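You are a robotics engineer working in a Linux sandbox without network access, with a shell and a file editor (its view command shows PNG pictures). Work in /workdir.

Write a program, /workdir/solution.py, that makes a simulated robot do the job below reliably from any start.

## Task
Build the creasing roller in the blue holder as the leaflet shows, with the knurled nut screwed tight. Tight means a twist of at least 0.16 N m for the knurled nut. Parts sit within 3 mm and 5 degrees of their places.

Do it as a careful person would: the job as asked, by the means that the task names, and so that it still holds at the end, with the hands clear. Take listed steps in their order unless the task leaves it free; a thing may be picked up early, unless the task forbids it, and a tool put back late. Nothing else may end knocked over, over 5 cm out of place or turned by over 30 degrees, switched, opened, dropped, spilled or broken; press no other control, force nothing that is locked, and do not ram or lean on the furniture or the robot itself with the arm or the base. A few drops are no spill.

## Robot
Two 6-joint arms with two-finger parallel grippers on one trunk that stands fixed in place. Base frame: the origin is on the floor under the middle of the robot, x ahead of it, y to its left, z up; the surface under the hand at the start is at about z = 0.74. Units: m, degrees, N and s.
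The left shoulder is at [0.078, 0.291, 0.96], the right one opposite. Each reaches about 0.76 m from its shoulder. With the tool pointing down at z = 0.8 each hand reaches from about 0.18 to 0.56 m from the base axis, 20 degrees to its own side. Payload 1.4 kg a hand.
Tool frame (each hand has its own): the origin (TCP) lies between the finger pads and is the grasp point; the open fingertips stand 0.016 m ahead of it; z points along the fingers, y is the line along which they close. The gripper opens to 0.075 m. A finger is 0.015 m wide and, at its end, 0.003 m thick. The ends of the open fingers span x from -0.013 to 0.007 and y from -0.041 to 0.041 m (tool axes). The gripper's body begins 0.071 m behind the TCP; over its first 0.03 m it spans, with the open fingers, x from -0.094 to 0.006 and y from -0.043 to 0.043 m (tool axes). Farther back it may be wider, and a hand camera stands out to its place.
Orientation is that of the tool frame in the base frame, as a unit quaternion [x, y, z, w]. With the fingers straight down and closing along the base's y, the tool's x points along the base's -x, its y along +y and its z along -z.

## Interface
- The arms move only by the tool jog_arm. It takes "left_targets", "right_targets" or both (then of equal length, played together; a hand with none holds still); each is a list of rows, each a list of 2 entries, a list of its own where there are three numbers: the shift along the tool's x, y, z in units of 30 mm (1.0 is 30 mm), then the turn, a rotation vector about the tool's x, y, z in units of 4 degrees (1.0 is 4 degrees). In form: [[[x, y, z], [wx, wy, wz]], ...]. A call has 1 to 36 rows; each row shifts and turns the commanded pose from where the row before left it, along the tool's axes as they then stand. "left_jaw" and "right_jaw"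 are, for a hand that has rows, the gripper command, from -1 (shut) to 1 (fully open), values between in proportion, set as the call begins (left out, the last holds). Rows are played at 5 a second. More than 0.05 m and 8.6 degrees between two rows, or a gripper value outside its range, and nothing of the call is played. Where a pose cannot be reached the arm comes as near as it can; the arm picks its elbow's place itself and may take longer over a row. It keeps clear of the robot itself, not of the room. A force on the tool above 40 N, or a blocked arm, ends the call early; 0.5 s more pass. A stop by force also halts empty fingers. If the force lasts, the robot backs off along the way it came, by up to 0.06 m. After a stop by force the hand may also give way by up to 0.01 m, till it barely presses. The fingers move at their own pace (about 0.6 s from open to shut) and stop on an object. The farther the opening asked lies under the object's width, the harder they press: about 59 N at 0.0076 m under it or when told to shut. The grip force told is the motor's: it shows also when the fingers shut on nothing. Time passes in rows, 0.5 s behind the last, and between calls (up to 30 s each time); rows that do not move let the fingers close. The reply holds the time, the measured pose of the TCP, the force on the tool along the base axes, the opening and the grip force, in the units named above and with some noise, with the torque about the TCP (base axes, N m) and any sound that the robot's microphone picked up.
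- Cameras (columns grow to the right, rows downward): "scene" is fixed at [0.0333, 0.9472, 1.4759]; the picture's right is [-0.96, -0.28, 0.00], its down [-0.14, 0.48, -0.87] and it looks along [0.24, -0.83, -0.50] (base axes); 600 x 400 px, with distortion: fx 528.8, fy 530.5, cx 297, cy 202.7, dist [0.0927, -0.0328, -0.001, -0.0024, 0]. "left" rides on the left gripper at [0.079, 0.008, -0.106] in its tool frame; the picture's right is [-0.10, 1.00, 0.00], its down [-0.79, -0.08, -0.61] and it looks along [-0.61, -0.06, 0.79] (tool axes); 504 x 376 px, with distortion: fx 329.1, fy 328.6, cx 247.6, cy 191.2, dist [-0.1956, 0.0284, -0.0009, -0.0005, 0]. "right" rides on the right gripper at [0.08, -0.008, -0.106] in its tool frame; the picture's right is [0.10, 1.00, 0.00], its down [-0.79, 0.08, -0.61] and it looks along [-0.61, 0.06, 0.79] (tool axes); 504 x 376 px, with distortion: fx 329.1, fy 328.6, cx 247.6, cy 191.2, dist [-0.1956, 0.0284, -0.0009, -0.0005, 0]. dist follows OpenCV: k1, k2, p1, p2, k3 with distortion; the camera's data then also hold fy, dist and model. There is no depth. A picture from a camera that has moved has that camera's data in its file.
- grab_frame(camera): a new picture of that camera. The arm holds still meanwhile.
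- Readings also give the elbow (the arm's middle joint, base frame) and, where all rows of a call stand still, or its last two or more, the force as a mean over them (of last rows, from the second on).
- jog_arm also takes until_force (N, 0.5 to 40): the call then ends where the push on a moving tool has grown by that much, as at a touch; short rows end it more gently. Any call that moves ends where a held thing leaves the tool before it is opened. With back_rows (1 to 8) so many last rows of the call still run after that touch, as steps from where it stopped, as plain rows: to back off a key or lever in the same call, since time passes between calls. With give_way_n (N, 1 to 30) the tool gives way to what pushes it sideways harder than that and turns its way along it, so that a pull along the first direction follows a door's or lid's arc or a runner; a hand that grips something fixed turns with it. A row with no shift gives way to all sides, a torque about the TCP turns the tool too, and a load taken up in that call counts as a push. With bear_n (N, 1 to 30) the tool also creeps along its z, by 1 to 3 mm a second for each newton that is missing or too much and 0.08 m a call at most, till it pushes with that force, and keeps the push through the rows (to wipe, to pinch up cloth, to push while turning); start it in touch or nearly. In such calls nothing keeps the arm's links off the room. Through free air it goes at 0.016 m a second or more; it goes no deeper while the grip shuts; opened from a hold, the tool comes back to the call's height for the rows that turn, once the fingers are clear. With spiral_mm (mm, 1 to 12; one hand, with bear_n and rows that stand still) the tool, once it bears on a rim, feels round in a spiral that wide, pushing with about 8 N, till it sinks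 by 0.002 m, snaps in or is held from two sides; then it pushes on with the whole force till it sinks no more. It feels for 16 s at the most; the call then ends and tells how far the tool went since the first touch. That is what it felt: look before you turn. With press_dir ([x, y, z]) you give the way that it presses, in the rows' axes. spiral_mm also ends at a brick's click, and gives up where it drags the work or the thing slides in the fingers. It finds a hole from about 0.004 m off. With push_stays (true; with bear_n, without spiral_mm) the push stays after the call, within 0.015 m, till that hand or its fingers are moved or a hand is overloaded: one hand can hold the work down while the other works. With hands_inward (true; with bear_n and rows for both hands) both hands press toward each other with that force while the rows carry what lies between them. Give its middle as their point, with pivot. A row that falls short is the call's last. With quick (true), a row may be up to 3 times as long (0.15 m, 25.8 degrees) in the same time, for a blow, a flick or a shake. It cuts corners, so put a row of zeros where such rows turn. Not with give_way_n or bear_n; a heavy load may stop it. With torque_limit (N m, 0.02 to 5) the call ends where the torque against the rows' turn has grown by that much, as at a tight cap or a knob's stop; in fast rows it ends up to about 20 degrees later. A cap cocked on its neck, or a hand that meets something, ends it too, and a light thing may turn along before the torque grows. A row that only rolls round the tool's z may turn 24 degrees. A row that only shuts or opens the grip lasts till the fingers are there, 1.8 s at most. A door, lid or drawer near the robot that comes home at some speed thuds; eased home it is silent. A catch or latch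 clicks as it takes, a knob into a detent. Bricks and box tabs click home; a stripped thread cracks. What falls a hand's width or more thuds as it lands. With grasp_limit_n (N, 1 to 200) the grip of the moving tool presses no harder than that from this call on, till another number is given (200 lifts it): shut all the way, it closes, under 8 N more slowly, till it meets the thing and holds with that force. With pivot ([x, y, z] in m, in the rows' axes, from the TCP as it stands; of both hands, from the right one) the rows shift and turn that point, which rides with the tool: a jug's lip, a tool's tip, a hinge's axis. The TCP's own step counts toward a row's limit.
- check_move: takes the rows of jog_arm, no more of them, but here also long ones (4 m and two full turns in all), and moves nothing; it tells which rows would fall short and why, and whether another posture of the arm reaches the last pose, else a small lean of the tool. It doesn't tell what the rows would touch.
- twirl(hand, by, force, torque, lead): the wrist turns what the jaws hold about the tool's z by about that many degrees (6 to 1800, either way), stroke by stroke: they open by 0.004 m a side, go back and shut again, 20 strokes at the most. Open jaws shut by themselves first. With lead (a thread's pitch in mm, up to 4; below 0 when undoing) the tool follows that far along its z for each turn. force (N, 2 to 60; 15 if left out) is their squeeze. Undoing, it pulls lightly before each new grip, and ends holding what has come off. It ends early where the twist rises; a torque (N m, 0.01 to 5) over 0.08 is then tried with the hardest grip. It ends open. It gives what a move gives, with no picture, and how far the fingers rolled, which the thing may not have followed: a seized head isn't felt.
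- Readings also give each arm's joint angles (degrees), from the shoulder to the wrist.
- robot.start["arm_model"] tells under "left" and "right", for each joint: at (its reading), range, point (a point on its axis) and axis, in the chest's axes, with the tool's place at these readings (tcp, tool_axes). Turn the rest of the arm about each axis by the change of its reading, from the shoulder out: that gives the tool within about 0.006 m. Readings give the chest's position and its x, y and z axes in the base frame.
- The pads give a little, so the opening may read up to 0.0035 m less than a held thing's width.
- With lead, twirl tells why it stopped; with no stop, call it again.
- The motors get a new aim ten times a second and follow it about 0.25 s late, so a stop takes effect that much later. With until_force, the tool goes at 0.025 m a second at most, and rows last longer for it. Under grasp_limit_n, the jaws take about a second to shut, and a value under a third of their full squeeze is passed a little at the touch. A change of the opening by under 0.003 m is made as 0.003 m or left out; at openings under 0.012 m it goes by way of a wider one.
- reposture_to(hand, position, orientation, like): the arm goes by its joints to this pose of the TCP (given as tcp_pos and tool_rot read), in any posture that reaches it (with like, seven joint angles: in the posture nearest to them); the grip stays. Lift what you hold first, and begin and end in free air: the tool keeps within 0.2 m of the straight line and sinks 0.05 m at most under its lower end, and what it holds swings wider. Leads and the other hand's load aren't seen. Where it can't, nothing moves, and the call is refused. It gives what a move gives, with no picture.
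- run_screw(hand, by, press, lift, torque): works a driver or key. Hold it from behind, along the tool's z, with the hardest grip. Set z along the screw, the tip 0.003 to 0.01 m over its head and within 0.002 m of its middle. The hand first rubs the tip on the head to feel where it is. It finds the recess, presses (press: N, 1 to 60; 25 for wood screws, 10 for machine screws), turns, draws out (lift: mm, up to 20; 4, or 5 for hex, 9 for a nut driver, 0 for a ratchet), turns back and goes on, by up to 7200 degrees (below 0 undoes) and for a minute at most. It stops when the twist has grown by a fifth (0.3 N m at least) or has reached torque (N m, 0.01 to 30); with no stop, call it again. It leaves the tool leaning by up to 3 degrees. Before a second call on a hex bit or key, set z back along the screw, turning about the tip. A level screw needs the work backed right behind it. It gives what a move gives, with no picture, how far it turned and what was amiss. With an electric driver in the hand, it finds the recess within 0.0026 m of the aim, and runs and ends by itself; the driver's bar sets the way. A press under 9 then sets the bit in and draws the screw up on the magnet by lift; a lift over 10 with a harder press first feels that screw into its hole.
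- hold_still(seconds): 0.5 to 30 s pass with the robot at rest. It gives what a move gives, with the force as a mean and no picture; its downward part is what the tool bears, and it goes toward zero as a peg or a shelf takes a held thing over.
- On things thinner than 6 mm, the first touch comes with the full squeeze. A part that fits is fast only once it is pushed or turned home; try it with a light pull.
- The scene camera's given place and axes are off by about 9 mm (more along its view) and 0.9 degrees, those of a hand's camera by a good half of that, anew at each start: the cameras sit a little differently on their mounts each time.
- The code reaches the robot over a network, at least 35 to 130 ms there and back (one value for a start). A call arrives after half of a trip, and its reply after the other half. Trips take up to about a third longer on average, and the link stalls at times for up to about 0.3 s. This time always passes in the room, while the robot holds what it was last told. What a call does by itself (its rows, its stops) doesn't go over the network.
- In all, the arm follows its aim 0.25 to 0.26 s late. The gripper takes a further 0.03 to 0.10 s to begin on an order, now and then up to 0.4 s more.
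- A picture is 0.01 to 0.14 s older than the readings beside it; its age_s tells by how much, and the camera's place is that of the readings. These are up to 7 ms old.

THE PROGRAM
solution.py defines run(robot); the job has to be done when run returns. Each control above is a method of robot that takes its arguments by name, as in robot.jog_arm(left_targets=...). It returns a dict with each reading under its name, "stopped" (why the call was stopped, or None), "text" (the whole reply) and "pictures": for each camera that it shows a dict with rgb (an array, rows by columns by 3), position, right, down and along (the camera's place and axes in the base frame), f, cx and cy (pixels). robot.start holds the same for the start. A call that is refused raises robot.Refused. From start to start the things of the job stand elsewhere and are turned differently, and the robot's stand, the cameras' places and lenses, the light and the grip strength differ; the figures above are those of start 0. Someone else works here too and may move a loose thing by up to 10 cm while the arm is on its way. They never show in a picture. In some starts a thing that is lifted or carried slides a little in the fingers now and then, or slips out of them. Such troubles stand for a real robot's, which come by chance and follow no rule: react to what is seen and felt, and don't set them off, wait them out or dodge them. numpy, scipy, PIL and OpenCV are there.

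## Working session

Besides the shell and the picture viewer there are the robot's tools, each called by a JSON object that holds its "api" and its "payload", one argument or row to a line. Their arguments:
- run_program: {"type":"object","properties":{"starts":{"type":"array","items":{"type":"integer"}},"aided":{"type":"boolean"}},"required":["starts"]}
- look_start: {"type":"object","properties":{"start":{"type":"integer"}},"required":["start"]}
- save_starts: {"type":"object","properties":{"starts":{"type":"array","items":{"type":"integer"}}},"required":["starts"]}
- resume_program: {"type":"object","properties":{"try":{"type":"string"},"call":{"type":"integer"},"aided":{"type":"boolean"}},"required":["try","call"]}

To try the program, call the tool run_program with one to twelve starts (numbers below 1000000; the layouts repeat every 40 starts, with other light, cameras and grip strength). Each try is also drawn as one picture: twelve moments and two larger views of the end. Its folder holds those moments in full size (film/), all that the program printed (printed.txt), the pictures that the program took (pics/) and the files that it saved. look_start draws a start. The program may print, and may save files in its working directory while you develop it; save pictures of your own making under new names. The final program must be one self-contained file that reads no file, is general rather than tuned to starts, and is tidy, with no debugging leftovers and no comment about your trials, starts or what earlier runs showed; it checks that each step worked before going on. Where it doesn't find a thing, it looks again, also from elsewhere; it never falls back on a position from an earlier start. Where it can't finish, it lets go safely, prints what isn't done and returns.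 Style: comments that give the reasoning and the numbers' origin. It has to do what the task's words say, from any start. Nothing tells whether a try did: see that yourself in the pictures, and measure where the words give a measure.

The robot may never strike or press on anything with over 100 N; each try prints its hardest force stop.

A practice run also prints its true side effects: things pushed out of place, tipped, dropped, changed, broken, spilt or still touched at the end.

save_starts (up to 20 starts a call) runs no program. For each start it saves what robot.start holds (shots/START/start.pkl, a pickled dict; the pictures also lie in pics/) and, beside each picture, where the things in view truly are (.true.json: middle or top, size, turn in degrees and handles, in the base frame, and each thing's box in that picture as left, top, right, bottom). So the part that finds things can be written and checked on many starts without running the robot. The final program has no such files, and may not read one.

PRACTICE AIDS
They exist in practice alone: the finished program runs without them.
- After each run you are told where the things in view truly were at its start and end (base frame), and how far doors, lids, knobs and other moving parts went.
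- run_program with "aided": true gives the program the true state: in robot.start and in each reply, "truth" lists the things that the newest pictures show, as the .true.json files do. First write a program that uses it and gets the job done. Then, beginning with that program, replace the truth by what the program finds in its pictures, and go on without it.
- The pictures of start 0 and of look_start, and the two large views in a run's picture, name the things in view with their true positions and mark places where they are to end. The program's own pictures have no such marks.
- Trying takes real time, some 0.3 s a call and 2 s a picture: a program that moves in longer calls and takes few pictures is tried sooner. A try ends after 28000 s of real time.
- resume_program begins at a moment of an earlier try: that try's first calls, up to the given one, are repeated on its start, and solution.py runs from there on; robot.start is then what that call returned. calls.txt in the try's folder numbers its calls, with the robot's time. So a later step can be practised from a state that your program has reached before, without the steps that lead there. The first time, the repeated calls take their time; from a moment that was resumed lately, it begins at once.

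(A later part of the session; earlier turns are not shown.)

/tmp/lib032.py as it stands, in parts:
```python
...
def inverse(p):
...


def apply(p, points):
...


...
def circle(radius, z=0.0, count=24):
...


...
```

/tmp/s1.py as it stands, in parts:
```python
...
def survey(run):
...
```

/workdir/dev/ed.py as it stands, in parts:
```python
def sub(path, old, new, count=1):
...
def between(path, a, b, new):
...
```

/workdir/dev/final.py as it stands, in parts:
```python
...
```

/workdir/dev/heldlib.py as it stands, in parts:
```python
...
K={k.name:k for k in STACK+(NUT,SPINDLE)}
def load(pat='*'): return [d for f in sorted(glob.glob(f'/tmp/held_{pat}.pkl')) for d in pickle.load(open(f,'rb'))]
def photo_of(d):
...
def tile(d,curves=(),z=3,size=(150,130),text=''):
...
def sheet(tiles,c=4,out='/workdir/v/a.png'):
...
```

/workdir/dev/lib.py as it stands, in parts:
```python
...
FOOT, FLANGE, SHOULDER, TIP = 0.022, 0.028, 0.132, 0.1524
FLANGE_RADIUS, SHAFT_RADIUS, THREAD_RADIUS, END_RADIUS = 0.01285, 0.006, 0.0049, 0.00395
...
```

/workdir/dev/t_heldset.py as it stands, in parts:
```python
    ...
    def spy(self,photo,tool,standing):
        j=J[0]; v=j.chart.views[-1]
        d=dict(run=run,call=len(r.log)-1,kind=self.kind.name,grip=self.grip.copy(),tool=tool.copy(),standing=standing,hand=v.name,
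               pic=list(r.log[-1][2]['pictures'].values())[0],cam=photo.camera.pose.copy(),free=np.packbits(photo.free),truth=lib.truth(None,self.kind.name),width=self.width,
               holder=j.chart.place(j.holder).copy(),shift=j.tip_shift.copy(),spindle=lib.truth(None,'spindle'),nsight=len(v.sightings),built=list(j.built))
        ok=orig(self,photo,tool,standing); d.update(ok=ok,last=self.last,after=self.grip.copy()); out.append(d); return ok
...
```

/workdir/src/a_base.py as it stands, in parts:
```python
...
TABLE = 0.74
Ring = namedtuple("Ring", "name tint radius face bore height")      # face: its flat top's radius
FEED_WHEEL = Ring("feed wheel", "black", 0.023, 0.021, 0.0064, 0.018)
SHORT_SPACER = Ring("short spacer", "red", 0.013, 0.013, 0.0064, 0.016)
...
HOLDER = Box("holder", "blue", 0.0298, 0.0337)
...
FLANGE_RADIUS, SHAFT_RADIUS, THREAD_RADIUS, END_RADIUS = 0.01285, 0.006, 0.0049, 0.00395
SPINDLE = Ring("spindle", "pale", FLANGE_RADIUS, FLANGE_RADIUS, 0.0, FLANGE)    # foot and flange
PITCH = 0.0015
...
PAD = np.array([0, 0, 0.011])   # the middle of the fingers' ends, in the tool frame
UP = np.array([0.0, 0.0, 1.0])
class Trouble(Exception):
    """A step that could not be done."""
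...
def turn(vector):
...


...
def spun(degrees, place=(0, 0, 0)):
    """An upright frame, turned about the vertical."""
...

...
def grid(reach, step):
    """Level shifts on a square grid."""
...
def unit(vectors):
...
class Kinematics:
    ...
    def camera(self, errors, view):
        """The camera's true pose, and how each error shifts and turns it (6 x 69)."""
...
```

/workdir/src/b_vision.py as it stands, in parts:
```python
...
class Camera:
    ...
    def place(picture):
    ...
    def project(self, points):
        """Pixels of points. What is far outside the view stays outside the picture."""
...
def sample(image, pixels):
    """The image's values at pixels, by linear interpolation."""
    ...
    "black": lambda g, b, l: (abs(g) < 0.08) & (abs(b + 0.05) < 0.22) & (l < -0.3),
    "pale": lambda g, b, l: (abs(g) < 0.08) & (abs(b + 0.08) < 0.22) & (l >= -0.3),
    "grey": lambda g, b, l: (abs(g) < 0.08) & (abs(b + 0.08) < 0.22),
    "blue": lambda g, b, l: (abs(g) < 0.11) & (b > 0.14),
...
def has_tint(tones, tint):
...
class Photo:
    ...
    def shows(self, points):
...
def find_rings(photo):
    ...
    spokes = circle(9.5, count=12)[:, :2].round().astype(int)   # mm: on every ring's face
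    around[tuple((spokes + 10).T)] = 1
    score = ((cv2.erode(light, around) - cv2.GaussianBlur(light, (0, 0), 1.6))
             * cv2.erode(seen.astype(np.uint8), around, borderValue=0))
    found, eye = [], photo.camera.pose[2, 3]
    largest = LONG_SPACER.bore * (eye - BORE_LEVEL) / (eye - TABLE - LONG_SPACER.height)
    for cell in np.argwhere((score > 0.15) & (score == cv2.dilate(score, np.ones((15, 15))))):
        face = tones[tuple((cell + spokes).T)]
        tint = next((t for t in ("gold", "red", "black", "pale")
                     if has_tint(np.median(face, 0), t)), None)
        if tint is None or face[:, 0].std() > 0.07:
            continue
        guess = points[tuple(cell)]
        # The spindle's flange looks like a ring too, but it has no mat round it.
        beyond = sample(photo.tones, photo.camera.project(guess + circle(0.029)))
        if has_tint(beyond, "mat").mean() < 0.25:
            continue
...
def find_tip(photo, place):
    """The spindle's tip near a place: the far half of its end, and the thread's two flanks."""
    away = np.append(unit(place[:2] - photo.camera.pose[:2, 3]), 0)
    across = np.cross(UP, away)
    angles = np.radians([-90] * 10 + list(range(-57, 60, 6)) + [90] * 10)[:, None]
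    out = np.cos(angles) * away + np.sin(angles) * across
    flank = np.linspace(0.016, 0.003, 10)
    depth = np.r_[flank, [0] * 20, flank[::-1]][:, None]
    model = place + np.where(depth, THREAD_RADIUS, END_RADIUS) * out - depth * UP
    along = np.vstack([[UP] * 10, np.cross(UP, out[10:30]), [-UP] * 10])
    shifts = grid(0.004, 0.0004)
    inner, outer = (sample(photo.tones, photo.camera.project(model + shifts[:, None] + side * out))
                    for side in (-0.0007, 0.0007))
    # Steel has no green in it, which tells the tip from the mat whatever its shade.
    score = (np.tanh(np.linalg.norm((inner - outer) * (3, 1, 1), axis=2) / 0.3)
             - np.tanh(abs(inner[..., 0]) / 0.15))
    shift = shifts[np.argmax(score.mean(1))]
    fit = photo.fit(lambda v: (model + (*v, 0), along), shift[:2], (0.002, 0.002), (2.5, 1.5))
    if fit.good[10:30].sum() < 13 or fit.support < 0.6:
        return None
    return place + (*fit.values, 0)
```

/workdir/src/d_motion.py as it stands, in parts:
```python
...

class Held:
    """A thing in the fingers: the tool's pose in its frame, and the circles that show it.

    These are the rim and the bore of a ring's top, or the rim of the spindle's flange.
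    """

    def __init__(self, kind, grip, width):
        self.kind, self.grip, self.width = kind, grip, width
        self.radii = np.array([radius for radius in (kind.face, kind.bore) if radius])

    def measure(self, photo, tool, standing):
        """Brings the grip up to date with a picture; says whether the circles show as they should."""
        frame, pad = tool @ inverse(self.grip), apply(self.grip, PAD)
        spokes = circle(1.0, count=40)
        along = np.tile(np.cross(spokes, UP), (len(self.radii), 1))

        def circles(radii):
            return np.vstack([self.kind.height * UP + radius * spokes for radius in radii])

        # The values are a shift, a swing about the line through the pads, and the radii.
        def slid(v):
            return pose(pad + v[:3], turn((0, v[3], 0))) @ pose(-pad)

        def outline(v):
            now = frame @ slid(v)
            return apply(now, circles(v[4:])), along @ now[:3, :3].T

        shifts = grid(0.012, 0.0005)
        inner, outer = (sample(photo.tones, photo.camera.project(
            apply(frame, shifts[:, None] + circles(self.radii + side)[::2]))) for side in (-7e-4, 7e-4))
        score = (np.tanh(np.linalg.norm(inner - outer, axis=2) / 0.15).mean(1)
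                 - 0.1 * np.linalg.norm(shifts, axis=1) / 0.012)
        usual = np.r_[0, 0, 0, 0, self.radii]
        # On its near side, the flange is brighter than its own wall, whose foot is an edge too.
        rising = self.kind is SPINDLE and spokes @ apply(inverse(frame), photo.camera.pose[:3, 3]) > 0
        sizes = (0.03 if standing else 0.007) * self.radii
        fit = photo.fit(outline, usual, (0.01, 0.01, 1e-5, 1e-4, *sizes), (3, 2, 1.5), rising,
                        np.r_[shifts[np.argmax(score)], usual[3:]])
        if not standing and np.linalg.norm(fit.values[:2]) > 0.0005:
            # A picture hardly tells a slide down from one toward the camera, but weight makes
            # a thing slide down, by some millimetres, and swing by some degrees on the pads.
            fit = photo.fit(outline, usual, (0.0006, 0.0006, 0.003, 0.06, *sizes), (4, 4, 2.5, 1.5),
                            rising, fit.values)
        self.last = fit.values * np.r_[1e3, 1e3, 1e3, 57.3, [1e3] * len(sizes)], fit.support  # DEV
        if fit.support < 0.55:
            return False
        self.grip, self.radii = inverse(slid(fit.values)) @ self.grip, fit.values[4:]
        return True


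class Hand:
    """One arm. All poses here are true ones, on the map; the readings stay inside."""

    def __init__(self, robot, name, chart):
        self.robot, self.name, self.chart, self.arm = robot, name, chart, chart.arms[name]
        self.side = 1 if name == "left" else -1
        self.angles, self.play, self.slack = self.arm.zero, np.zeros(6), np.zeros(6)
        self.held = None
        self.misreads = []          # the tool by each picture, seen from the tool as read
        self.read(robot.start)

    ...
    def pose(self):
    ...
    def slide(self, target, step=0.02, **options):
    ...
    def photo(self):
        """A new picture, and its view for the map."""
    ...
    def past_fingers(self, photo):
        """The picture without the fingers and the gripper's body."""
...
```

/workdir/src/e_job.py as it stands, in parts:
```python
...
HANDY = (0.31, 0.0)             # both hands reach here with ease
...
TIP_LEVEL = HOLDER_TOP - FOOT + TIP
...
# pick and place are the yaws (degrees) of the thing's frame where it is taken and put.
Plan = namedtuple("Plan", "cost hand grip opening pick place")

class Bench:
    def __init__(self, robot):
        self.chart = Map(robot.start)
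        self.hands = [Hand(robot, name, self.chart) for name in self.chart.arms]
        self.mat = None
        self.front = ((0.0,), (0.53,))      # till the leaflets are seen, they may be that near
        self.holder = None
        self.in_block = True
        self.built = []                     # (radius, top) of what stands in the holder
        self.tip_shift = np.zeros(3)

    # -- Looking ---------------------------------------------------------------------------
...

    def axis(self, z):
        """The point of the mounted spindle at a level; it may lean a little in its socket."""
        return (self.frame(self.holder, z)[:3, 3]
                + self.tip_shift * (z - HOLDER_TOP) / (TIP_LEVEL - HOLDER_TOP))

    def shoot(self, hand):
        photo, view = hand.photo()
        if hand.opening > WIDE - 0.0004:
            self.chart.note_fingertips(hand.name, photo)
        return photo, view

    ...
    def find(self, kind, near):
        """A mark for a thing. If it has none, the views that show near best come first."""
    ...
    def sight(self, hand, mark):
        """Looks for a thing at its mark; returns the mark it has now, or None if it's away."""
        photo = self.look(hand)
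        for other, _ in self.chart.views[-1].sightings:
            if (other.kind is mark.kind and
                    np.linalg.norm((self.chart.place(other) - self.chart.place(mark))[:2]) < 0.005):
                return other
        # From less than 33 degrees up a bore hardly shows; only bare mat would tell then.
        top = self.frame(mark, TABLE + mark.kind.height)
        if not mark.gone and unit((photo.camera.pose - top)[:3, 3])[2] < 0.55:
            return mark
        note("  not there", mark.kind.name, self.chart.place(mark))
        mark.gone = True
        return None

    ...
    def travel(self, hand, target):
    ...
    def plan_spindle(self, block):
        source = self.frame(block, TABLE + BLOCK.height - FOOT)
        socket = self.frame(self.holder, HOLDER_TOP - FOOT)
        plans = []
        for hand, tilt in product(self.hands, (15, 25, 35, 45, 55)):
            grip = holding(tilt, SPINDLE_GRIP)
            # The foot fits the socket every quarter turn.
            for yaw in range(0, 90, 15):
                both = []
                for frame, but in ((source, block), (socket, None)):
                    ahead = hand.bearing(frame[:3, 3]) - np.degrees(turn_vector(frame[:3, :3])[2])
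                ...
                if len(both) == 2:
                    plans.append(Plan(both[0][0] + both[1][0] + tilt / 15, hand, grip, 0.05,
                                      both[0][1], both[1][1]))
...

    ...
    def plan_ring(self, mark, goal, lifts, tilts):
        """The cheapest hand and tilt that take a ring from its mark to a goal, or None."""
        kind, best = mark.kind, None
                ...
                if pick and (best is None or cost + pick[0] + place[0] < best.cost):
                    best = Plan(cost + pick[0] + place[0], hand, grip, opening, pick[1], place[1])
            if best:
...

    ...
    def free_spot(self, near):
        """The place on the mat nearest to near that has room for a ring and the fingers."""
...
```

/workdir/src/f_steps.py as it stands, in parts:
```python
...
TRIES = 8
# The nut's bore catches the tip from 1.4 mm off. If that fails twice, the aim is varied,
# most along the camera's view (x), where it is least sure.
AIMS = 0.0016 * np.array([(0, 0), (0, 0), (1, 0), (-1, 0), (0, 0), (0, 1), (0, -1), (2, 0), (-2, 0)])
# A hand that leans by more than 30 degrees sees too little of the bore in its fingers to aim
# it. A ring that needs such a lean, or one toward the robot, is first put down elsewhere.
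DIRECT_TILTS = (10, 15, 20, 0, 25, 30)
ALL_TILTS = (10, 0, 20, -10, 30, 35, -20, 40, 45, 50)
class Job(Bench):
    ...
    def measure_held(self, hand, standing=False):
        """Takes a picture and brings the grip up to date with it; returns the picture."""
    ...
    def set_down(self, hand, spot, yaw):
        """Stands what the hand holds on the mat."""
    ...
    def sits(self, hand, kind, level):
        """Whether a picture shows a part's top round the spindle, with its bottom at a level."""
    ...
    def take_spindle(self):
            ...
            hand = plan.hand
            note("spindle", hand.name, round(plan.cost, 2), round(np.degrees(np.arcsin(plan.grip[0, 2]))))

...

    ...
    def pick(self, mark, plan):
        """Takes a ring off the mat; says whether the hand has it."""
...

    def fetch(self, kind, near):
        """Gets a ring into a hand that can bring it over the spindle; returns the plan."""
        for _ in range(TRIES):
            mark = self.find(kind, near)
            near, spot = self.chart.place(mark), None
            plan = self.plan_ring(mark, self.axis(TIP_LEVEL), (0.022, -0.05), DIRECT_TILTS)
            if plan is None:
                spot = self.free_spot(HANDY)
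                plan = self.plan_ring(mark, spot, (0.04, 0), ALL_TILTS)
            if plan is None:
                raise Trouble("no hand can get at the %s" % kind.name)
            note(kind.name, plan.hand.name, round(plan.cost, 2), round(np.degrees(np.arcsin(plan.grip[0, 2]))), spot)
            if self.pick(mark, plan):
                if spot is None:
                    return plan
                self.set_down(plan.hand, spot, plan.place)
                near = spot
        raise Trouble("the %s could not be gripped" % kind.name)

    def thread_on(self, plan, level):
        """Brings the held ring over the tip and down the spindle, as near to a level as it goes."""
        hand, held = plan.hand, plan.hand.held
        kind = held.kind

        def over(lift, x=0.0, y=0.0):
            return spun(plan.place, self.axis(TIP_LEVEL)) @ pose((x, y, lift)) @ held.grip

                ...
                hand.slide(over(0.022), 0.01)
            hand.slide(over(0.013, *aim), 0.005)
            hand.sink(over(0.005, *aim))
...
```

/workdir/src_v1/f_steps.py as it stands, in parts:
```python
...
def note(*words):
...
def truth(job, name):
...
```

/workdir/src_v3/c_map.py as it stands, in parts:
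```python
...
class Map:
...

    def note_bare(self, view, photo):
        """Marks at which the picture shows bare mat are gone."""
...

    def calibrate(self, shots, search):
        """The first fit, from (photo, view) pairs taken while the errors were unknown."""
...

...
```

```bash
cd /tmp; cat > t8.py <<'E'
import sys,copy; sys.path.insert(0,'/workdir/dev')
from heldlib import *
D=[d for d in load('032*') if d['kind']=='spindle']; D.sort(key=lambda d:d['last'][1]); tiles=[]
for d in D[:8]:
    f=d['tool']@inverse(d['after']); tiles.append(tile(d,[(apply(f,circle(FLANGE_RADIUS,FLANGE,20)),(0,0,255))],z=4,size=(90,80),text='%.2f'%d['last'][1]))
sheet(tiles,4)
O=pickle.load(open('aim.pkl','rb')); a=np.array([o['R'].T@(o['tip']-o['axis'])*1e3 for o in O]); print(a.mean(0),a.std(0),abs(a).max(0))
for o in O:
    if abs(o['new']-o['stand']).max()>0.001: print(o['run'],o['call'],o['kind'],o['v']*1e3,o['sv']*1e3)
E
python t8.py
```

```text
[ 0.36 -0.34 -0.  ] [0.4  0.39 0.  ] [1.73 1.4  0.02]
031_start207 213 long spacer [ 5.73  0.54 -5.68 -0.01] [ 0.58 -0.13  0.16  0.  ]
031_start213 81 feed wheel [-0.39 -0.06  0.47 -0.01] [-1.52 -0.16  1.48  0.01]
032_start221 211 long spacer [ 1.42 -0.1  -0.67 -0.  ] [ 0.02  0.01 -0.01 -0.04]
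032_start222 129 short spacer [-0.56  0.04  0.46  0.01] [ 0.88 -0.08 -0.71 -0.02]
```

View /workdir/v/a.png

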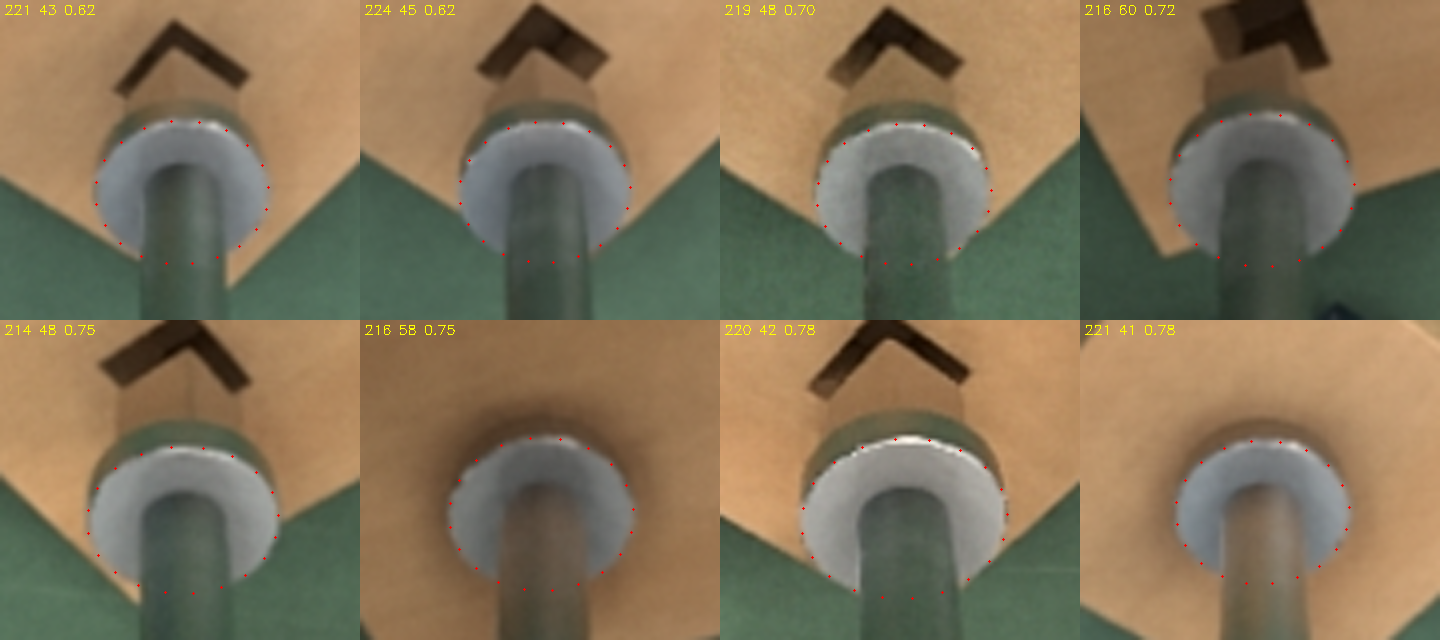

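```bash
cd /workdir; cat > /tmp/e5.py <<'E'
import sys; sys.path.insert(0,'/workdir/dev')
from ed import *
between('a_base.py','FEED_WHEEL = Ring','STACK =','''FEED_WHEEL = Ring("feed wheel", "black", 0.023, 0.02107, 0.0065, 0.018)
SHORT_SPACER = Ring("short spacer", "red", 0.013, 0.01295, 0.0064, 0.016)
CREASING_WHEEL = Ring("creasing wheel", "gold", 0.024, 0.0209, 0.00647, 0.014)
LONG_SPACER = Ring("long spacer", "grey", 0.013, 0.01297, 0.0064, 0.032)
COLLAR = Ring("steel collar", "grey", 0.016, 0.0159, 0.00645, 0.012)
NUT = Ring("knurled nut", "grey", 0.0147, 0.01447, 0.00535, 0.015)
''')
sub('a_base.py','SPINDLE = Ring("spindle", "pale",','SPINDLE = Ring("spindle", "grey",')
between('b_vision.py','    "pale": lambda','    "grey": lambda','')
sub('b_vision.py','for t in ("gold", "red", "black", "pale")','for t in ("gold", "red", "black", "grey")')
between('d_motion.py','class Held:','\n\nclass Hand:','''class Held:
    """A thing in the fingers: the tool's pose in its frame, and the opening that it gives."""

    def __init__(self, kind, grip, width):
        self.kind, self.grip, self.width = kind, grip, width

    def measure(self, photo, tool, standing):
        """Brings the grip up to date with a picture; says whether the thing shows as it should.

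        It goes by the rim and the bore of a ring's top, or the rim of the spindle's flange.
        """
        kind, frame, pad = self.kind, tool @ inverse(self.grip), apply(self.grip, PAD)
        rims = [(kind.face, 1)] + [(kind.bore, -1)] * (kind is not SPINDLE)
        spokes = circle(1.0, count=40)
        along = np.tile(np.cross(spokes, UP), (len(rims), 1))

        def circles(wider):
            return np.vstack([kind.height * UP + (radius + out * wider) * spokes for radius, out in rims])

        # The values: a shift, a swing about the line through the pads, and the face's glare.
        def slid(v):
            return pose(pad + v[:3], turn((0, v[3], 0))) @ pose(-pad)

        def outline(v):
            now = frame @ slid(v)
            return apply(now, circles(v[4])), along @ now[:3, :3].T

        shifts = grid(0.012, 0.0005)
        on, off = (sample(photo.tones, photo.camera.project(
            apply(frame, shifts[:, None] + circles(wider)[::2]))) for wider in (-0.0007, 0.0007))
        score = (np.tanh(np.linalg.norm(on - off, axis=2) / 0.15).mean(1)
                 - 0.1 * np.linalg.norm(shifts, axis=1) / 0.012)
        # On its near side, the flange is brighter than its own wall, whose foot is an edge too.
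        toward = unit(apply(inverse(frame), photo.camera.pose[:3, 3]) * (1, 1, 0))
        rising = kind is SPINDLE and spokes @ toward > 0.4
        # Where it was just gripped, its size in the picture tells how deep it sits.
        spread = (0.01, 0.01, 0.001 if standing else 1e-5, 1e-4, 0.00005)
        fit = photo.fit(outline, np.zeros(5), spread, (3, 2, 1.5), rising,
                        (*shifts[np.argmax(score)], 0, 0))
        if not standing and np.linalg.norm(fit.values[:2]) > 0.0005:
            # A picture hardly tells a slide down from one toward the camera, but weight makes
            # a thing slide down, by some millimetres, and swing by some degrees on the pads.
            fit = photo.fit(outline, np.zeros(5), (0.0006, 0.0006, 0.003, 0.06, 0.00005),
                            (4, 4, 2.5, 1.5), rising, fit.values)
        self.last = fit.values * (1e3, 1e3, 1e3, 57.3, 1e3), fit.support  # DEV
        if fit.support < 0.5:
            return False
        self.grip = inverse(slid(fit.values)) @ self.grip
        return True
''')
# the tip
sub('b_vision.py','''    return place + (*fit.values, 0)
''','''    # The camera may be off in height as well, so on the line of sight the nearest point counts.
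    shift = np.append(fit.values, 0)
    ray = unit(place + shift - photo.camera.pose[:3, 3])
    return place + shift - (shift @ ray) * ray
''')
sub('e_job.py','''        self.tip_shift = np.zeros(3)
''','')
between('e_job.py','    def axis(self, z):','    def shoot','''    def axis(self, z):
        """The point of the mounted spindle at a level."""
        return self.frame(self.holder, z)[:3, 3]

''')
between('f_steps.py','# The nut\'s bore catches','# A hand that leans','''# A bore catches the tip from 1.4 mm (nut) or 2.5 mm off. If that fails twice, the aim is varied
# in steps of that size, most along the camera's view (x), where it is least sure.
AIMS = np.array([(0, 0), (0, 0), (-1, 0), (1, 0), (0, 0), (0, 1), (0, -1), (-2, 0), (2, 0)])
''')
between('f_steps.py','''        kind = held.kind

        def over(lift, x''','''            hand.slide(over(0.013''','''        kind, tip = held.kind, self.axis(TIP_LEVEL)
        aside = kind.radius + 0.018

        def over(lift, x=0.0, y=0.0):
            return spun(plan.place, tip) @ pose((x, y, lift)) @ held.grip

        self.travel(hand, over(0.022, y=aside))
        for attempt, aim in enumerate(AIMS * (kind.bore - END_RADIUS)):
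            if attempt % 3 == 0:
                # From beside it, one picture shows both the ring and the tip.
                for side in (aside, -aside):
                    hand.slide(over(0.022, y=side), 0.01)
                    seen = find_tip(hand.past_fingers(self.measure_held(hand)), self.axis(TIP_LEVEL))
                    note("  tip", seen is not None, seen is not None and (seen - self.axis(TIP_LEVEL)) * 1e3, self.axis(TIP_LEVEL) * 1e3, truth(self, "spindle"))
                    if seen is not None:
                        tip = seen
                        break
                hand.slide(over(0.022), 0.01)
''')
# sight
between('e_job.py','        # From less than 33 degrees up','        note("  not there"','''        # Shade or a flat view may hide its outline; its tint still shows that it is there.
        if not mark.gone and self.chart.share(photo, mark, mark.kind.tint) > 0.5:
            return mark
''')
between('c_map.py','    def note_bare(','    def calibrate(','''    def spots(self, mark):
        """Points on a thing's top, clear of its edges and of its middle."""
        kind = mark.kind
        radius = 0.7 * kind.half if isinstance(kind, Box) else (kind.face + kind.bore) / 2
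        return np.append(self.place(mark)[:2], TABLE + kind.height) + circle(radius)

    def share(self, photo, mark, tint):
        """How much of a thing's top has a tint in a picture."""
        return has_tint(sample(photo.tones, photo.camera.project(self.spots(mark))), tint).mean()

    def note_bare(self, view, photo):
        """Marks at which the picture shows bare mat are gone."""
        for mark in self.marks:
            if (mark.kind is not HOLDER and all(mark is not m for m, _ in view.sightings)
                    and photo.shows(self.spots(mark)).all() and self.share(photo, mark, "mat") > 0.6):
                mark.gone = True

''')
between('f_steps.py','    def fetch(self','    def thread_on','''    def fetch(self, kind, near):
        """Gets a ring into a hand that can bring it over the spindle; returns the plan."""
        failed = []
        for _ in range(TRIES):
            mark = self.find(kind, near)
            near, spot = self.chart.place(mark), None
            # A lean of the hand that has failed twice is not tried again.
            direct, other = ([tilt for tilt in tilts if failed.count(tilt) < 2]
                             for tilts in (DIRECT_TILTS, ALL_TILTS))
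            plan = self.plan_ring(mark, self.axis(TIP_LEVEL), (0.022, -0.05), direct)
            if plan is None:
                spot = self.free_spot(HANDY)
                plan = self.plan_ring(mark, spot, (0.04, 0), other)
            if plan is None:
                raise Trouble("no hand can get at the %s" % kind.name)
            note(kind.name, plan.hand.name, round(plan.cost, 2), plan.tilt, spot)
            if not self.pick(mark, plan):
                failed.append(plan.tilt)
            elif spot is None:
                return plan
            else:
                self.set_down(plan.hand, spot, plan.place)
                near = spot
        raise Trouble("the %s could not be gripped" % kind.name)

''')
sub('e_job.py','Plan = namedtuple("Plan", "cost hand grip opening pick place")','Plan = namedtuple("Plan", "cost hand tilt grip opening pick place")')
sub('e_job.py','plans.append(Plan(both[0][0] + both[1][0] + tilt / 15, hand, grip, 0.05,','plans.append(Plan(both[0][0] + both[1][0] + tilt / 15, hand, tilt, grip, 0.05,')
sub('e_job.py','best = Plan(cost + pick[0] + place[0], hand, grip, opening, pick[1], place[1])','best = Plan(cost + pick[0] + place[0], hand, tilt, grip, opening, pick[1], place[1])')
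sub('f_steps.py','note("spindle", hand.name, round(plan.cost, 2), round(np.degrees(np.arcsin(plan.grip[0, 2]))))','note("spindle", hand.name, round(plan.cost, 2), plan.tilt)')
E
python /tmp/e5.py; bash dev/build.sh; python dev/final.py; grep -n "pale\|tip_shift" src/*.py | cut -c1-140; cat /tmp/s1.py; cat > /tmp/t4.py <<'E'
import sys; sys.path.insert(0,'/workdir/dev')
from heldlib import *
D=load(); last=None; S={}
for d in D:
    k=K[d['kind']]
    if d['standing'] or d['kind']!=last['kind'] or d['run']!=last['run']: h=Held(k,d['grip'],d['width'])
    last=d; p=photo_of(d); p.free[:]=1; ok=h.measure(p,d['tool'],d['standing']); v,s=h.last
    S.setdefault((k.name,d['standing']),[]).append([*v,s])
    if s<0.7 or (not d['standing'] and abs(v[:3]).max()>0.3) or (d['standing'] and abs(v[2])>1.3): print(d['run'],d['call'],k.name,int(d['standing']),v,s,'old',d['last'][0],[t[1] for t in d['truth']])
for k,a in S.items(): a=np.array(a); print(k,len(a),a.mean(0),a.std(0),a[:,5].min())
E
cd /tmp; python t4.py
```

```text
1786 lines; longest 106
src/b_vision.py:174:def pale_kind(photo, pixel, bore):
src/b_vision.py:228:                or pale_kind(photo, pixel, bore.values[2]))
import sys,time; sys.path.insert(0,'/workdir/dev')
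import lib; from lib import *
from tap import *
lib.note=lambda *w: None
def survey(run):
    r=Replay(run); lib.ROBOT[0]=r; J=Job(r); shots=[]
    # feed the logged calls straight in
    for n,k,rep in r.all[1:]:
        if n=='jog_arm':
            for h in J.hands:
                if h.name+'_targets' in k: h.read(rep)
        elif n=='grab_frame':
            h=[h for h in J.hands if h.name==k['camera']][0]
            class One:
                def grab_frame(s,camera): return rep
            h.robot=One(); shots.append(J.shoot(h))
            if len(shots)==14: break
    J.chart.calibrate(shots,J.search); return J,r
if __name__=='__main__':
  for run in sys.argv[1:]:
    t0=time.time(); J,r=survey(run); T=r.start['truth']; 
    for n,k,rep in r.all[1:31]: T=T+[t for t in rep.get('truth') or [] if not any(np.allclose(t['centre'],u['centre'],atol=0.003) for u in T)]
    E=[]
    for m in J.chart.marks:
        c=[t for t in T if t['name']==m.kind.name]
        if c and not m.gone:
            d=[J.chart.place(m)[:2]-t['centre'][:2] for t in c]; E.append(min(d,key=np.linalg.norm))
    E=np.array(E)*1e3; raw=[]
    for v in J.chart.views:
        if v.sightings:
            s=v.slack.copy(); v.slack[:]=0; raw.append(np.sqrt(np.mean(J.chart.misfit(v)[0]**2))); v.slack[:]=s
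    print(run,len(J.chart.marks),'mean',np.median(E,0),'spread',np.median(abs(E-np.median(E,0)),0),'raw %.2f %.2f'%(np.median(raw),max(raw)),*[np.degrees(J.chart.errors(n)[Kinematics.ZERO])[3:] for n in J.chart.arms],'%.0fs'%(time.time()-t0),flush=True)
031_start202 312 knurled nut 0 [ 0.25 -0.02 -2.17 -2.38  0.  ] 0.9 old [ 0.19 -0.02 -2.18 -2.51  5.37] [2]
031_start204 44 spindle 0 [-0.48 -0.27 -1.35 -0.49  0.02] 0.925 old [-0.39 -0.29 -1.93 -0.75 12.94] [1]
031_start204 172 creasing wheel 0 [-1.46 -0.01 -0.22 -1.27 -0.  ] 0.9625 old [-0.45 -0.06 -0.65 -1.36  6.5 ] [0, 2]
031_start207 126 short spacer 1 [-0.92  0.15  1.42 -0.    0.  ] 0.875 old [0.6  0.28 0.   0.   6.51] [0]
031_start207 385 knurled nut 1 [-0.71 -0.24  1.4  -0.    0.  ] 0.8875 old [ 0.72 -0.42  0.    0.    5.43] [0]
031_start212 336 steel collar 0 [ 0.35  0.05 -2.39 -2.41  0.01] 0.8375 old [ 0.02  0.   -2.01  0.89  6.47] [2]
031_start212 372 knurled nut 0 [-0.32  0.02 -0.36 -0.7  -0.03] 0.7875 old [-0.17  0.02 -0.46 -0.96  5.4 ] [0]
031_start213 39 spindle 1 [ 0.87  0.39 -1.39  0.   -0.04] 0.8 old [-0.08  0.31  0.    0.   12.64] [0]
031_start213 77 feed wheel 1 [-1.22  0.32  1.42  0.    0.  ] 0.6875 old [0.23 0.47 0.   0.   6.61] [0]
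031_start213 88 feed wheel 0 [-0.03  0.08 -0.    0.   -0.  ] 0.65 old [-0.02  0.08  0.    0.    6.48] [0]
032_start215 46 spindle 0 [-0.26  0.03 -2.01 -0.54  0.01] 0.875 old [-0.26  0.03 -2.02 -0.55 12.83] [1]
032_start216 134 short spacer 1 [ 1.92  0.47 -1.66 -0.   -0.02] 0.8875 old [-1.49  0.11 -0.   -0.   12.57  6.26] [0]
032_start218 216 long spacer 0 [ 0.29  0.   -2.7  -0.73  0.  ] 0.9 old [ 0.23  0.01 -2.63 -0.81 12.94  6.4 ] [0]
032_start218 307 steel collar 1 [-0.73 -1.62  1.32 -0.    0.02] 0.925 old [-0.38 -1.69  0.   -0.   16.1   6.49] [0]
032_start218 367 knurled nut 0 [-0.37 -0.   -0.    0.    0.04] 0.725 old [-0.38  0.   -0.    0.   14.42  5.35] [2]
032_start219 50 spindle 0 [-0.56 -0.27 -3.97 -0.78  0.02] 0.825 old [-0.32 -0.31 -5.25 -1.36 13.02] [1]
032_start221 43 spindle 0 [-0.02 -0.1   0.   -0.    0.04] 0.65 old [-0.01 -0.07  0.   -0.   12.83] [2]
032_start221 260 creasing wheel 0 [ 0.21  0.06 -1.03 -3.04  0.01] 0.95 old [ 0.14  0.07 -0.93 -3.05 20.84  6.43] [0, 3]
032_start222 221 long spacer 0 [ 0.35 -0.   -0.23  1.47 -0.01] 0.8 old [ 0.24  0.01 -0.13  1.42 12.92  6.4 ] [2]
032_start222 302 steel collar 0 [-0.66  0.01 -0.15 -4.48  0.04] 0.8375 old [-0.4  -0.02 -0.32 -4.3  15.89  6.4 ] [4]
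('spindle', True) 24 [ 0.51 -0.08 -0.3  -0.   -0.01  0.86] [0.38 0.35 0.42 0.   0.01 0.05] 0.75
('spindle', False) 62 [-0.04 -0.   -0.12 -0.03  0.02  0.84] [0.12 0.1  0.58 0.13 0.02 0.06] 0.65
('feed wheel', True) 24 [-0.1   0.21  0.05  0.   -0.01  0.85] [0.44 0.51 0.48 0.   0.02 0.06] 0.6875
('feed wheel', False) 58 [-0.   -0.01 -0.    0.   -0.01  0.86] [0.03 0.03 0.   0.   0.01 0.06] 0.65
('short spacer', True) 25 [ 0.09 -0.06 -0.06 -0.   -0.    0.89] [0.69 0.59 0.61 0.   0.02 0.03] 0.8125
('short spacer', False) 53 [-0.   -0.    0.   -0.   -0.01  0.88] [0.04 0.02 0.   0.   0.01 0.03] 0.8
('creasing wheel', True) 51 [-0.06  0.07 -0.08 -0.   -0.01  0.97] [0.42 0.61 0.34 0.   0.01 0.05] 0.7
('creasing wheel', False) 93 [-0.01  0.   -0.01 -0.05  0.    0.95] [0.15 0.01 0.11 0.34 0.01 0.02] 0.875
('long spacer', True) 28 [ 0.23  0.    0.01 -0.   -0.01  0.89] [0.5  0.71 0.35 0.   0.02 0.05] 0.7875
('long spacer', False) 46 [ 0.02  0.   -0.06  0.02 -0.01  0.9 ] [0.07 0.03 0.39 0.24 0.02 0.05] 0.7375
('steel collar', True) 23 [ 0.22 -0.21 -0.   -0.    0.    0.93] [0.62 0.58 0.47 0.   0.01 0.02] 0.875
('steel collar', False) 44 [-0.   -0.   -0.06 -0.16  0.01  0.88] [0.11 0.01 0.36 0.75 0.02 0.05] 0.7625
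('knurled nut', True) 21 [-0.2   0.07  0.07 -0.   -0.01  0.87] [0.59 0.68 0.46 0.   0.01 0.03] 0.8
('knurled nut', False) 54 [-0.01  0.   -0.05 -0.06 -0.    0.85] [0.08 0.02 0.3  0.33 0.01 0.05] 0.725
```

```bash
cd /workdir; sed -i 's/pale_kind/grey_kind/g' src/b_vision.py; sed -i 's/np.linalg.norm(fit.values\[:2\]) > 0.0005:/np.linalg.norm(fit.values[:2]) > 0.0003:/' src/d_motion.py; bash dev/build.sh; python dev/final.py; cd /tmp; sed -i 's/h.robot=One(); shots.append(J.shoot(h))/h.robot=One(); p,v=J.shoot(h); shots.append((h.past_fingers(p),v))/; s/print(run,len(J.chart.marks),/print(run,sorted((m.seen,m.kind.name[:9]) for m in J.chart.marks if not m.gone)[:3],len(J.chart.marks),/' s1.py; cp s1.py /workdir/dev/t_survey.py; export OMP_NUM_THREADS=1 OPENBLAS_NUM_THREADS=1; (python s1.py $(cd /workdir/runs; ls -d 031*) > h1.txt 2>&1 &); python s1.py $(cd /workdir/runs; ls -d 032*) | cut -c1-160; sleep 15; cut -c1-160 h1.txt
```

```text
1786 lines; longest 106
032_start214 [(4, 'long spac'), (5, 'spindle b'), (6, 'short spa')] 9 mean [-1.16 -0.76] spread [0.32 0.22] raw 0.19 0.32 [-0.13 -0.71 -0.54] [ 0.42 -1.39 -2.49
032_start215 [(1, 'feed whee'), (1, 'spindle b'), (4, 'spindle b')] 11 mean [-1.4   0.68] spread [0.37 0.21] raw 0.21 0.79 [ 1.82 -0.12 -1.75] [0.45 1.11 0.7 ] 
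032_start216 [(3, 'creasing '), (3, 'spindle b'), (4, 'short spa')] 9 mean [-0.96  1.11] spread [0.29 0.4 ] raw 0.24 0.59 [ 3.19 -1.04  1.67] [-2.4  -1.43  0.54
032_start217 [(4, 'long spac'), (4, 'spindle b'), (5, 'feed whee')] 9 mean [-0.2   1.15] spread [0.11 0.29] raw 0.18 0.25 [-1.9  -0.73  2.68] [ 0.19 -2.49  1.98
032_start218 [(1, 'steel col'), (5, 'feed whee'), (5, 'long spac')] 11 mean [ 0.19 -0.02] spread [0.24 0.2 ] raw 0.21 0.29 [-0.08 -0.95  0.83] [ 0.2  -0.45 -0.0
032_start219 [(1, 'knurled n'), (1, 'spindle b'), (2, 'creasing ')] 14 mean [-1.72  0.69] spread [0.46 0.55] raw 0.27 0.61 [0.86 0.72 1.75] [ 3.72 -0.32  0.58] 
032_start220 [(4, 'long spac'), (4, 'short spa'), (5, 'creasing ')] 9 mean [-1.83  0.5 ] spread [0.43 0.38] raw 0.31 0.63 [-0.48 -0.2  -2.  ] [7.5  0.   0.53] 2
032_start221 [(4, 'creasing '), (4, 'holder'), (5, 'long spac')] 9 mean [-1.77 -2.12] spread [0.31 0.39] raw 0.18 0.31 [ 3.38 -0.89 -0.2 ] [ 0.03  0.15 -1.41] 2
032_start222 [(3, 'creasing '), (4, 'long spac'), (4, 'spindle b')] 9 mean [-0.88  0.36] spread [0.5  0.07] raw 0.19 0.38 [-1.62 -0.04  6.56] [ 2.04 -1.93  0.77
032_start223 [(3, 'steel col'), (4, 'creasing '), (5, 'knurled n')] 9 mean [0.72 4.97] spread [0.54 0.57] raw 0.24 0.38 [ 0.24 -0.16 -0.46] [-2.09 -2.34  5.13] 
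032_start224 [(3, 'feed whee'), (3, 'knurled n'), (4, 'creasing ')] 9 mean [-0.39  0.98] spread [0.11 0.2 ] raw 0.15 0.32 [-2.79  0.27  1.94] [3.13 0.66 4.04] 2
032_start225 [(1, 'feed whee'), (3, 'feed whee'), (4, 'knurled n')] 10 mean [-0.79  0.24] spread [0.18 0.65] raw 0.20 0.37 [ 3.46 -0.16 -1.89] [ 1.67 -0.07  1. 
031_start202 [(2, 'long spac'), (4, 'spindle b'), (5, 'feed whee')] 9 mean [ 0.52 -4.58] spread [0.34 0.46] raw 0.20 0.39 [-1.43 -1.39  0.59] [ 0.14  0.62 -3.5 
031_start203 [(1, 'feed whee'), (5, 'creasing '), (6, 'feed whee')] 10 mean [ 0.44 -0.9 ] spread [0.48 0.35] raw 0.17 0.31 [-2.83  0.2   1.42] [-1.56  0.   -1.1
031_start204 [(1, 'spindle b'), (5, 'creasing '), (5, 'knurled n')] 10 mean [-1.01  2.56] spread [0.45 0.12] raw 0.18 0.26 [0.7  0.74 1.78] [ 3.19 -1.29 -1.4 ] 
031_start205 [(3, 'short spa'), (5, 'feed whee'), (5, 'knurled n')] 9 mean [ 0.34 -0.06] spread [0.3  0.16] raw 0.24 0.34 [ 1.47 -0.92  2.03] [ 0.02 -0.75  2.42
031_start206 [(2, 'knurled n'), (3, 'spindle b'), (6, 'long spac')] 9 mean [-0.57  2.07] spread [0.15 0.21] raw 0.19 0.34 [ 0.06 -0.18 -2.9 ] [ 1.99 -0.69  1.25
031_start207 [(3, 'spindle b'), (4, 'creasing '), (5, 'knurled n')] 9 mean [ 0.06 -2.27] spread [0.22 0.24] raw 0.23 0.30 [-1.6  -0.9   1.12] [-2.23  1.17  0.27
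031_start208 [(3, 'knurled n'), (4, 'short spa'), (4, 'spindle b')] 9 mean [-1.24 -3.38] spread [0.37 0.26] raw 0.19 0.33 [ 1.45 -1.55  4.48] [3.18 1.78 0.43] 2
031_start209 [(2, 'steel col'), (5, 'knurled n'), (5, 'short spa')] 9 mean [-0.5   5.36] spread [0.95 0.56] raw 0.23 0.34 [ 0.41  2.02 -4.66] [-0.25 -1.72  0.  
031_start210 [(3, 'knurled n'), (4, 'spindle b'), (5, 'creasing ')] 11 mean [0.58 1.84] spread [0.32 0.3 ] raw 0.20 0.40 [ 1.99 -1.35 -2.61] [-0.28 -2.12  1.37]
031_start211 [(1, 'feed whee'), (3, 'long spac'), (4, 'spindle b')] 10 mean [-0.75 -3.48] spread [0.45 0.42] raw 0.21 0.36 [ 1.34 -3.81 -2.53] [ 0.64 -0.5  -2.3
031_start212 [(3, 'creasing '), (3, 'feed whee'), (4, 'holder')] 9 mean [-0.83  2.79] spread [0.26 0.33] raw 0.20 0.35 [ 0.18 -1.93 -1.38] [-0.56 -3.13  2.11] 1
031_start213 [(2, 'short spa'), (5, 'creasing '), (5, 'creasing ')] 9 mean [0.07 1.58] spread [0.19 0.35] raw 0.20 0.31 [ 1.25  0.4  -2.46] [-0.45 -0.27 -0.13] 
```

```bash
cd /tmp; cat > t9.py <<'E'
import sys; sys.path.insert(0,'/workdir/dev'); sys.path.insert(0,'/tmp')
from s1 import *
tiles=[]
for run in sys.argv[1:]:
    J,r=survey(run); pics=[list(rep['pictures'].values())[0]['rgb'] for n,k,rep in r.all[1:] if n=='grab_frame'][:14]
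    for m in J.chart.marks:
        if m.seen==1:
            i,s=[(i,s) for i,v in enumerate(J.chart.views) for mm,s in v.sightings if mm is m][0]
            near=min((np.linalg.norm((J.chart.place(o)-J.chart.place(m))[:2]),o.kind.name) for o in J.chart.marks if o is not m)
            print(run,m.kind.name,m.gone,J.chart.place(m),'near',near)
            im=cv2.copyMakeBorder(np.ascontiguousarray(pics[i][...,::-1]),60,60,60,60,0); u,v=s.middle.round().astype(int)
            t=cv2.resize(im[v:v+120,u:u+120],None,fx=2.5,fy=2.5); cv2.putText(t,run[-3:]+' '+m.kind.name,(4,14),0,.5,(0,255,255)); tiles.append(t)
while len(tiles)%5: tiles.append(0*tiles[0])
cv2.imwrite('/workdir/v/a.png',np.vstack([np.hstack(tiles[i:i+5]) for i in range(0,len(tiles),5)]))
E
python t9.py 032_start215 032_start218 032_start219 032_start225 031_start203 031_start204 031_start210 031_start211
```

```text
032_start215 feed wheel False [0.24 0.34 0.  ] near (np.float64(0.217414488419618), 'feed wheel')
032_start215 spindle block False [ 0.23 -0.27  0.  ] near (np.float64(0.2761919321238022), 'steel collar')
032_start218 feed wheel True [ 0.21 -0.01  0.  ] near (np.float64(0.005046170379306072), 'steel collar')
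032_start218 steel collar False [ 0.2  -0.01  0.  ] near (np.float64(0.00013175635802363167), 'steel collar')
032_start219 spindle block True [ 0.48  0.29 -0.46] near (np.float64(1.5894409766342382e-05), 'spindle block')
032_start219 spindle block True [ 0.47  0.29 -0.45] near (np.float64(0.007293330719609939), 'spindle block')
032_start219 knurled nut False [0.63 0.27 0.  ] near (np.float64(0.030006313611146536), 'long spacer')
032_start219 spindle block False [ 0.19 -0.4  -0.  ] near (np.float64(0.35323564591888573), 'creasing wheel')
032_start225 feed wheel False [0.19 0.19 0.  ] near (np.float64(0.08823877245420293), 'feed wheel')
031_start203 feed wheel False [0.15 0.32 0.  ] near (np.float64(0.2729197177809548), 'long spacer')
031_start204 spindle block True [ 0.4   0.3  -0.59] near (np.float64(0.004886572493377298), 'spindle block')
031_start204 spindle block False [ 0.4   0.3  -0.59] near (np.float64(0.004886572493377298), 'spindle block')
031_start210 spindle block True [0.47 0.12 0.3 ] near (np.float64(0.016047645130266207), 'spindle block')
031_start211 feed wheel False [0.19 0.23 0.  ] near (np.float64(0.09796823812869562), 'long spacer')
```

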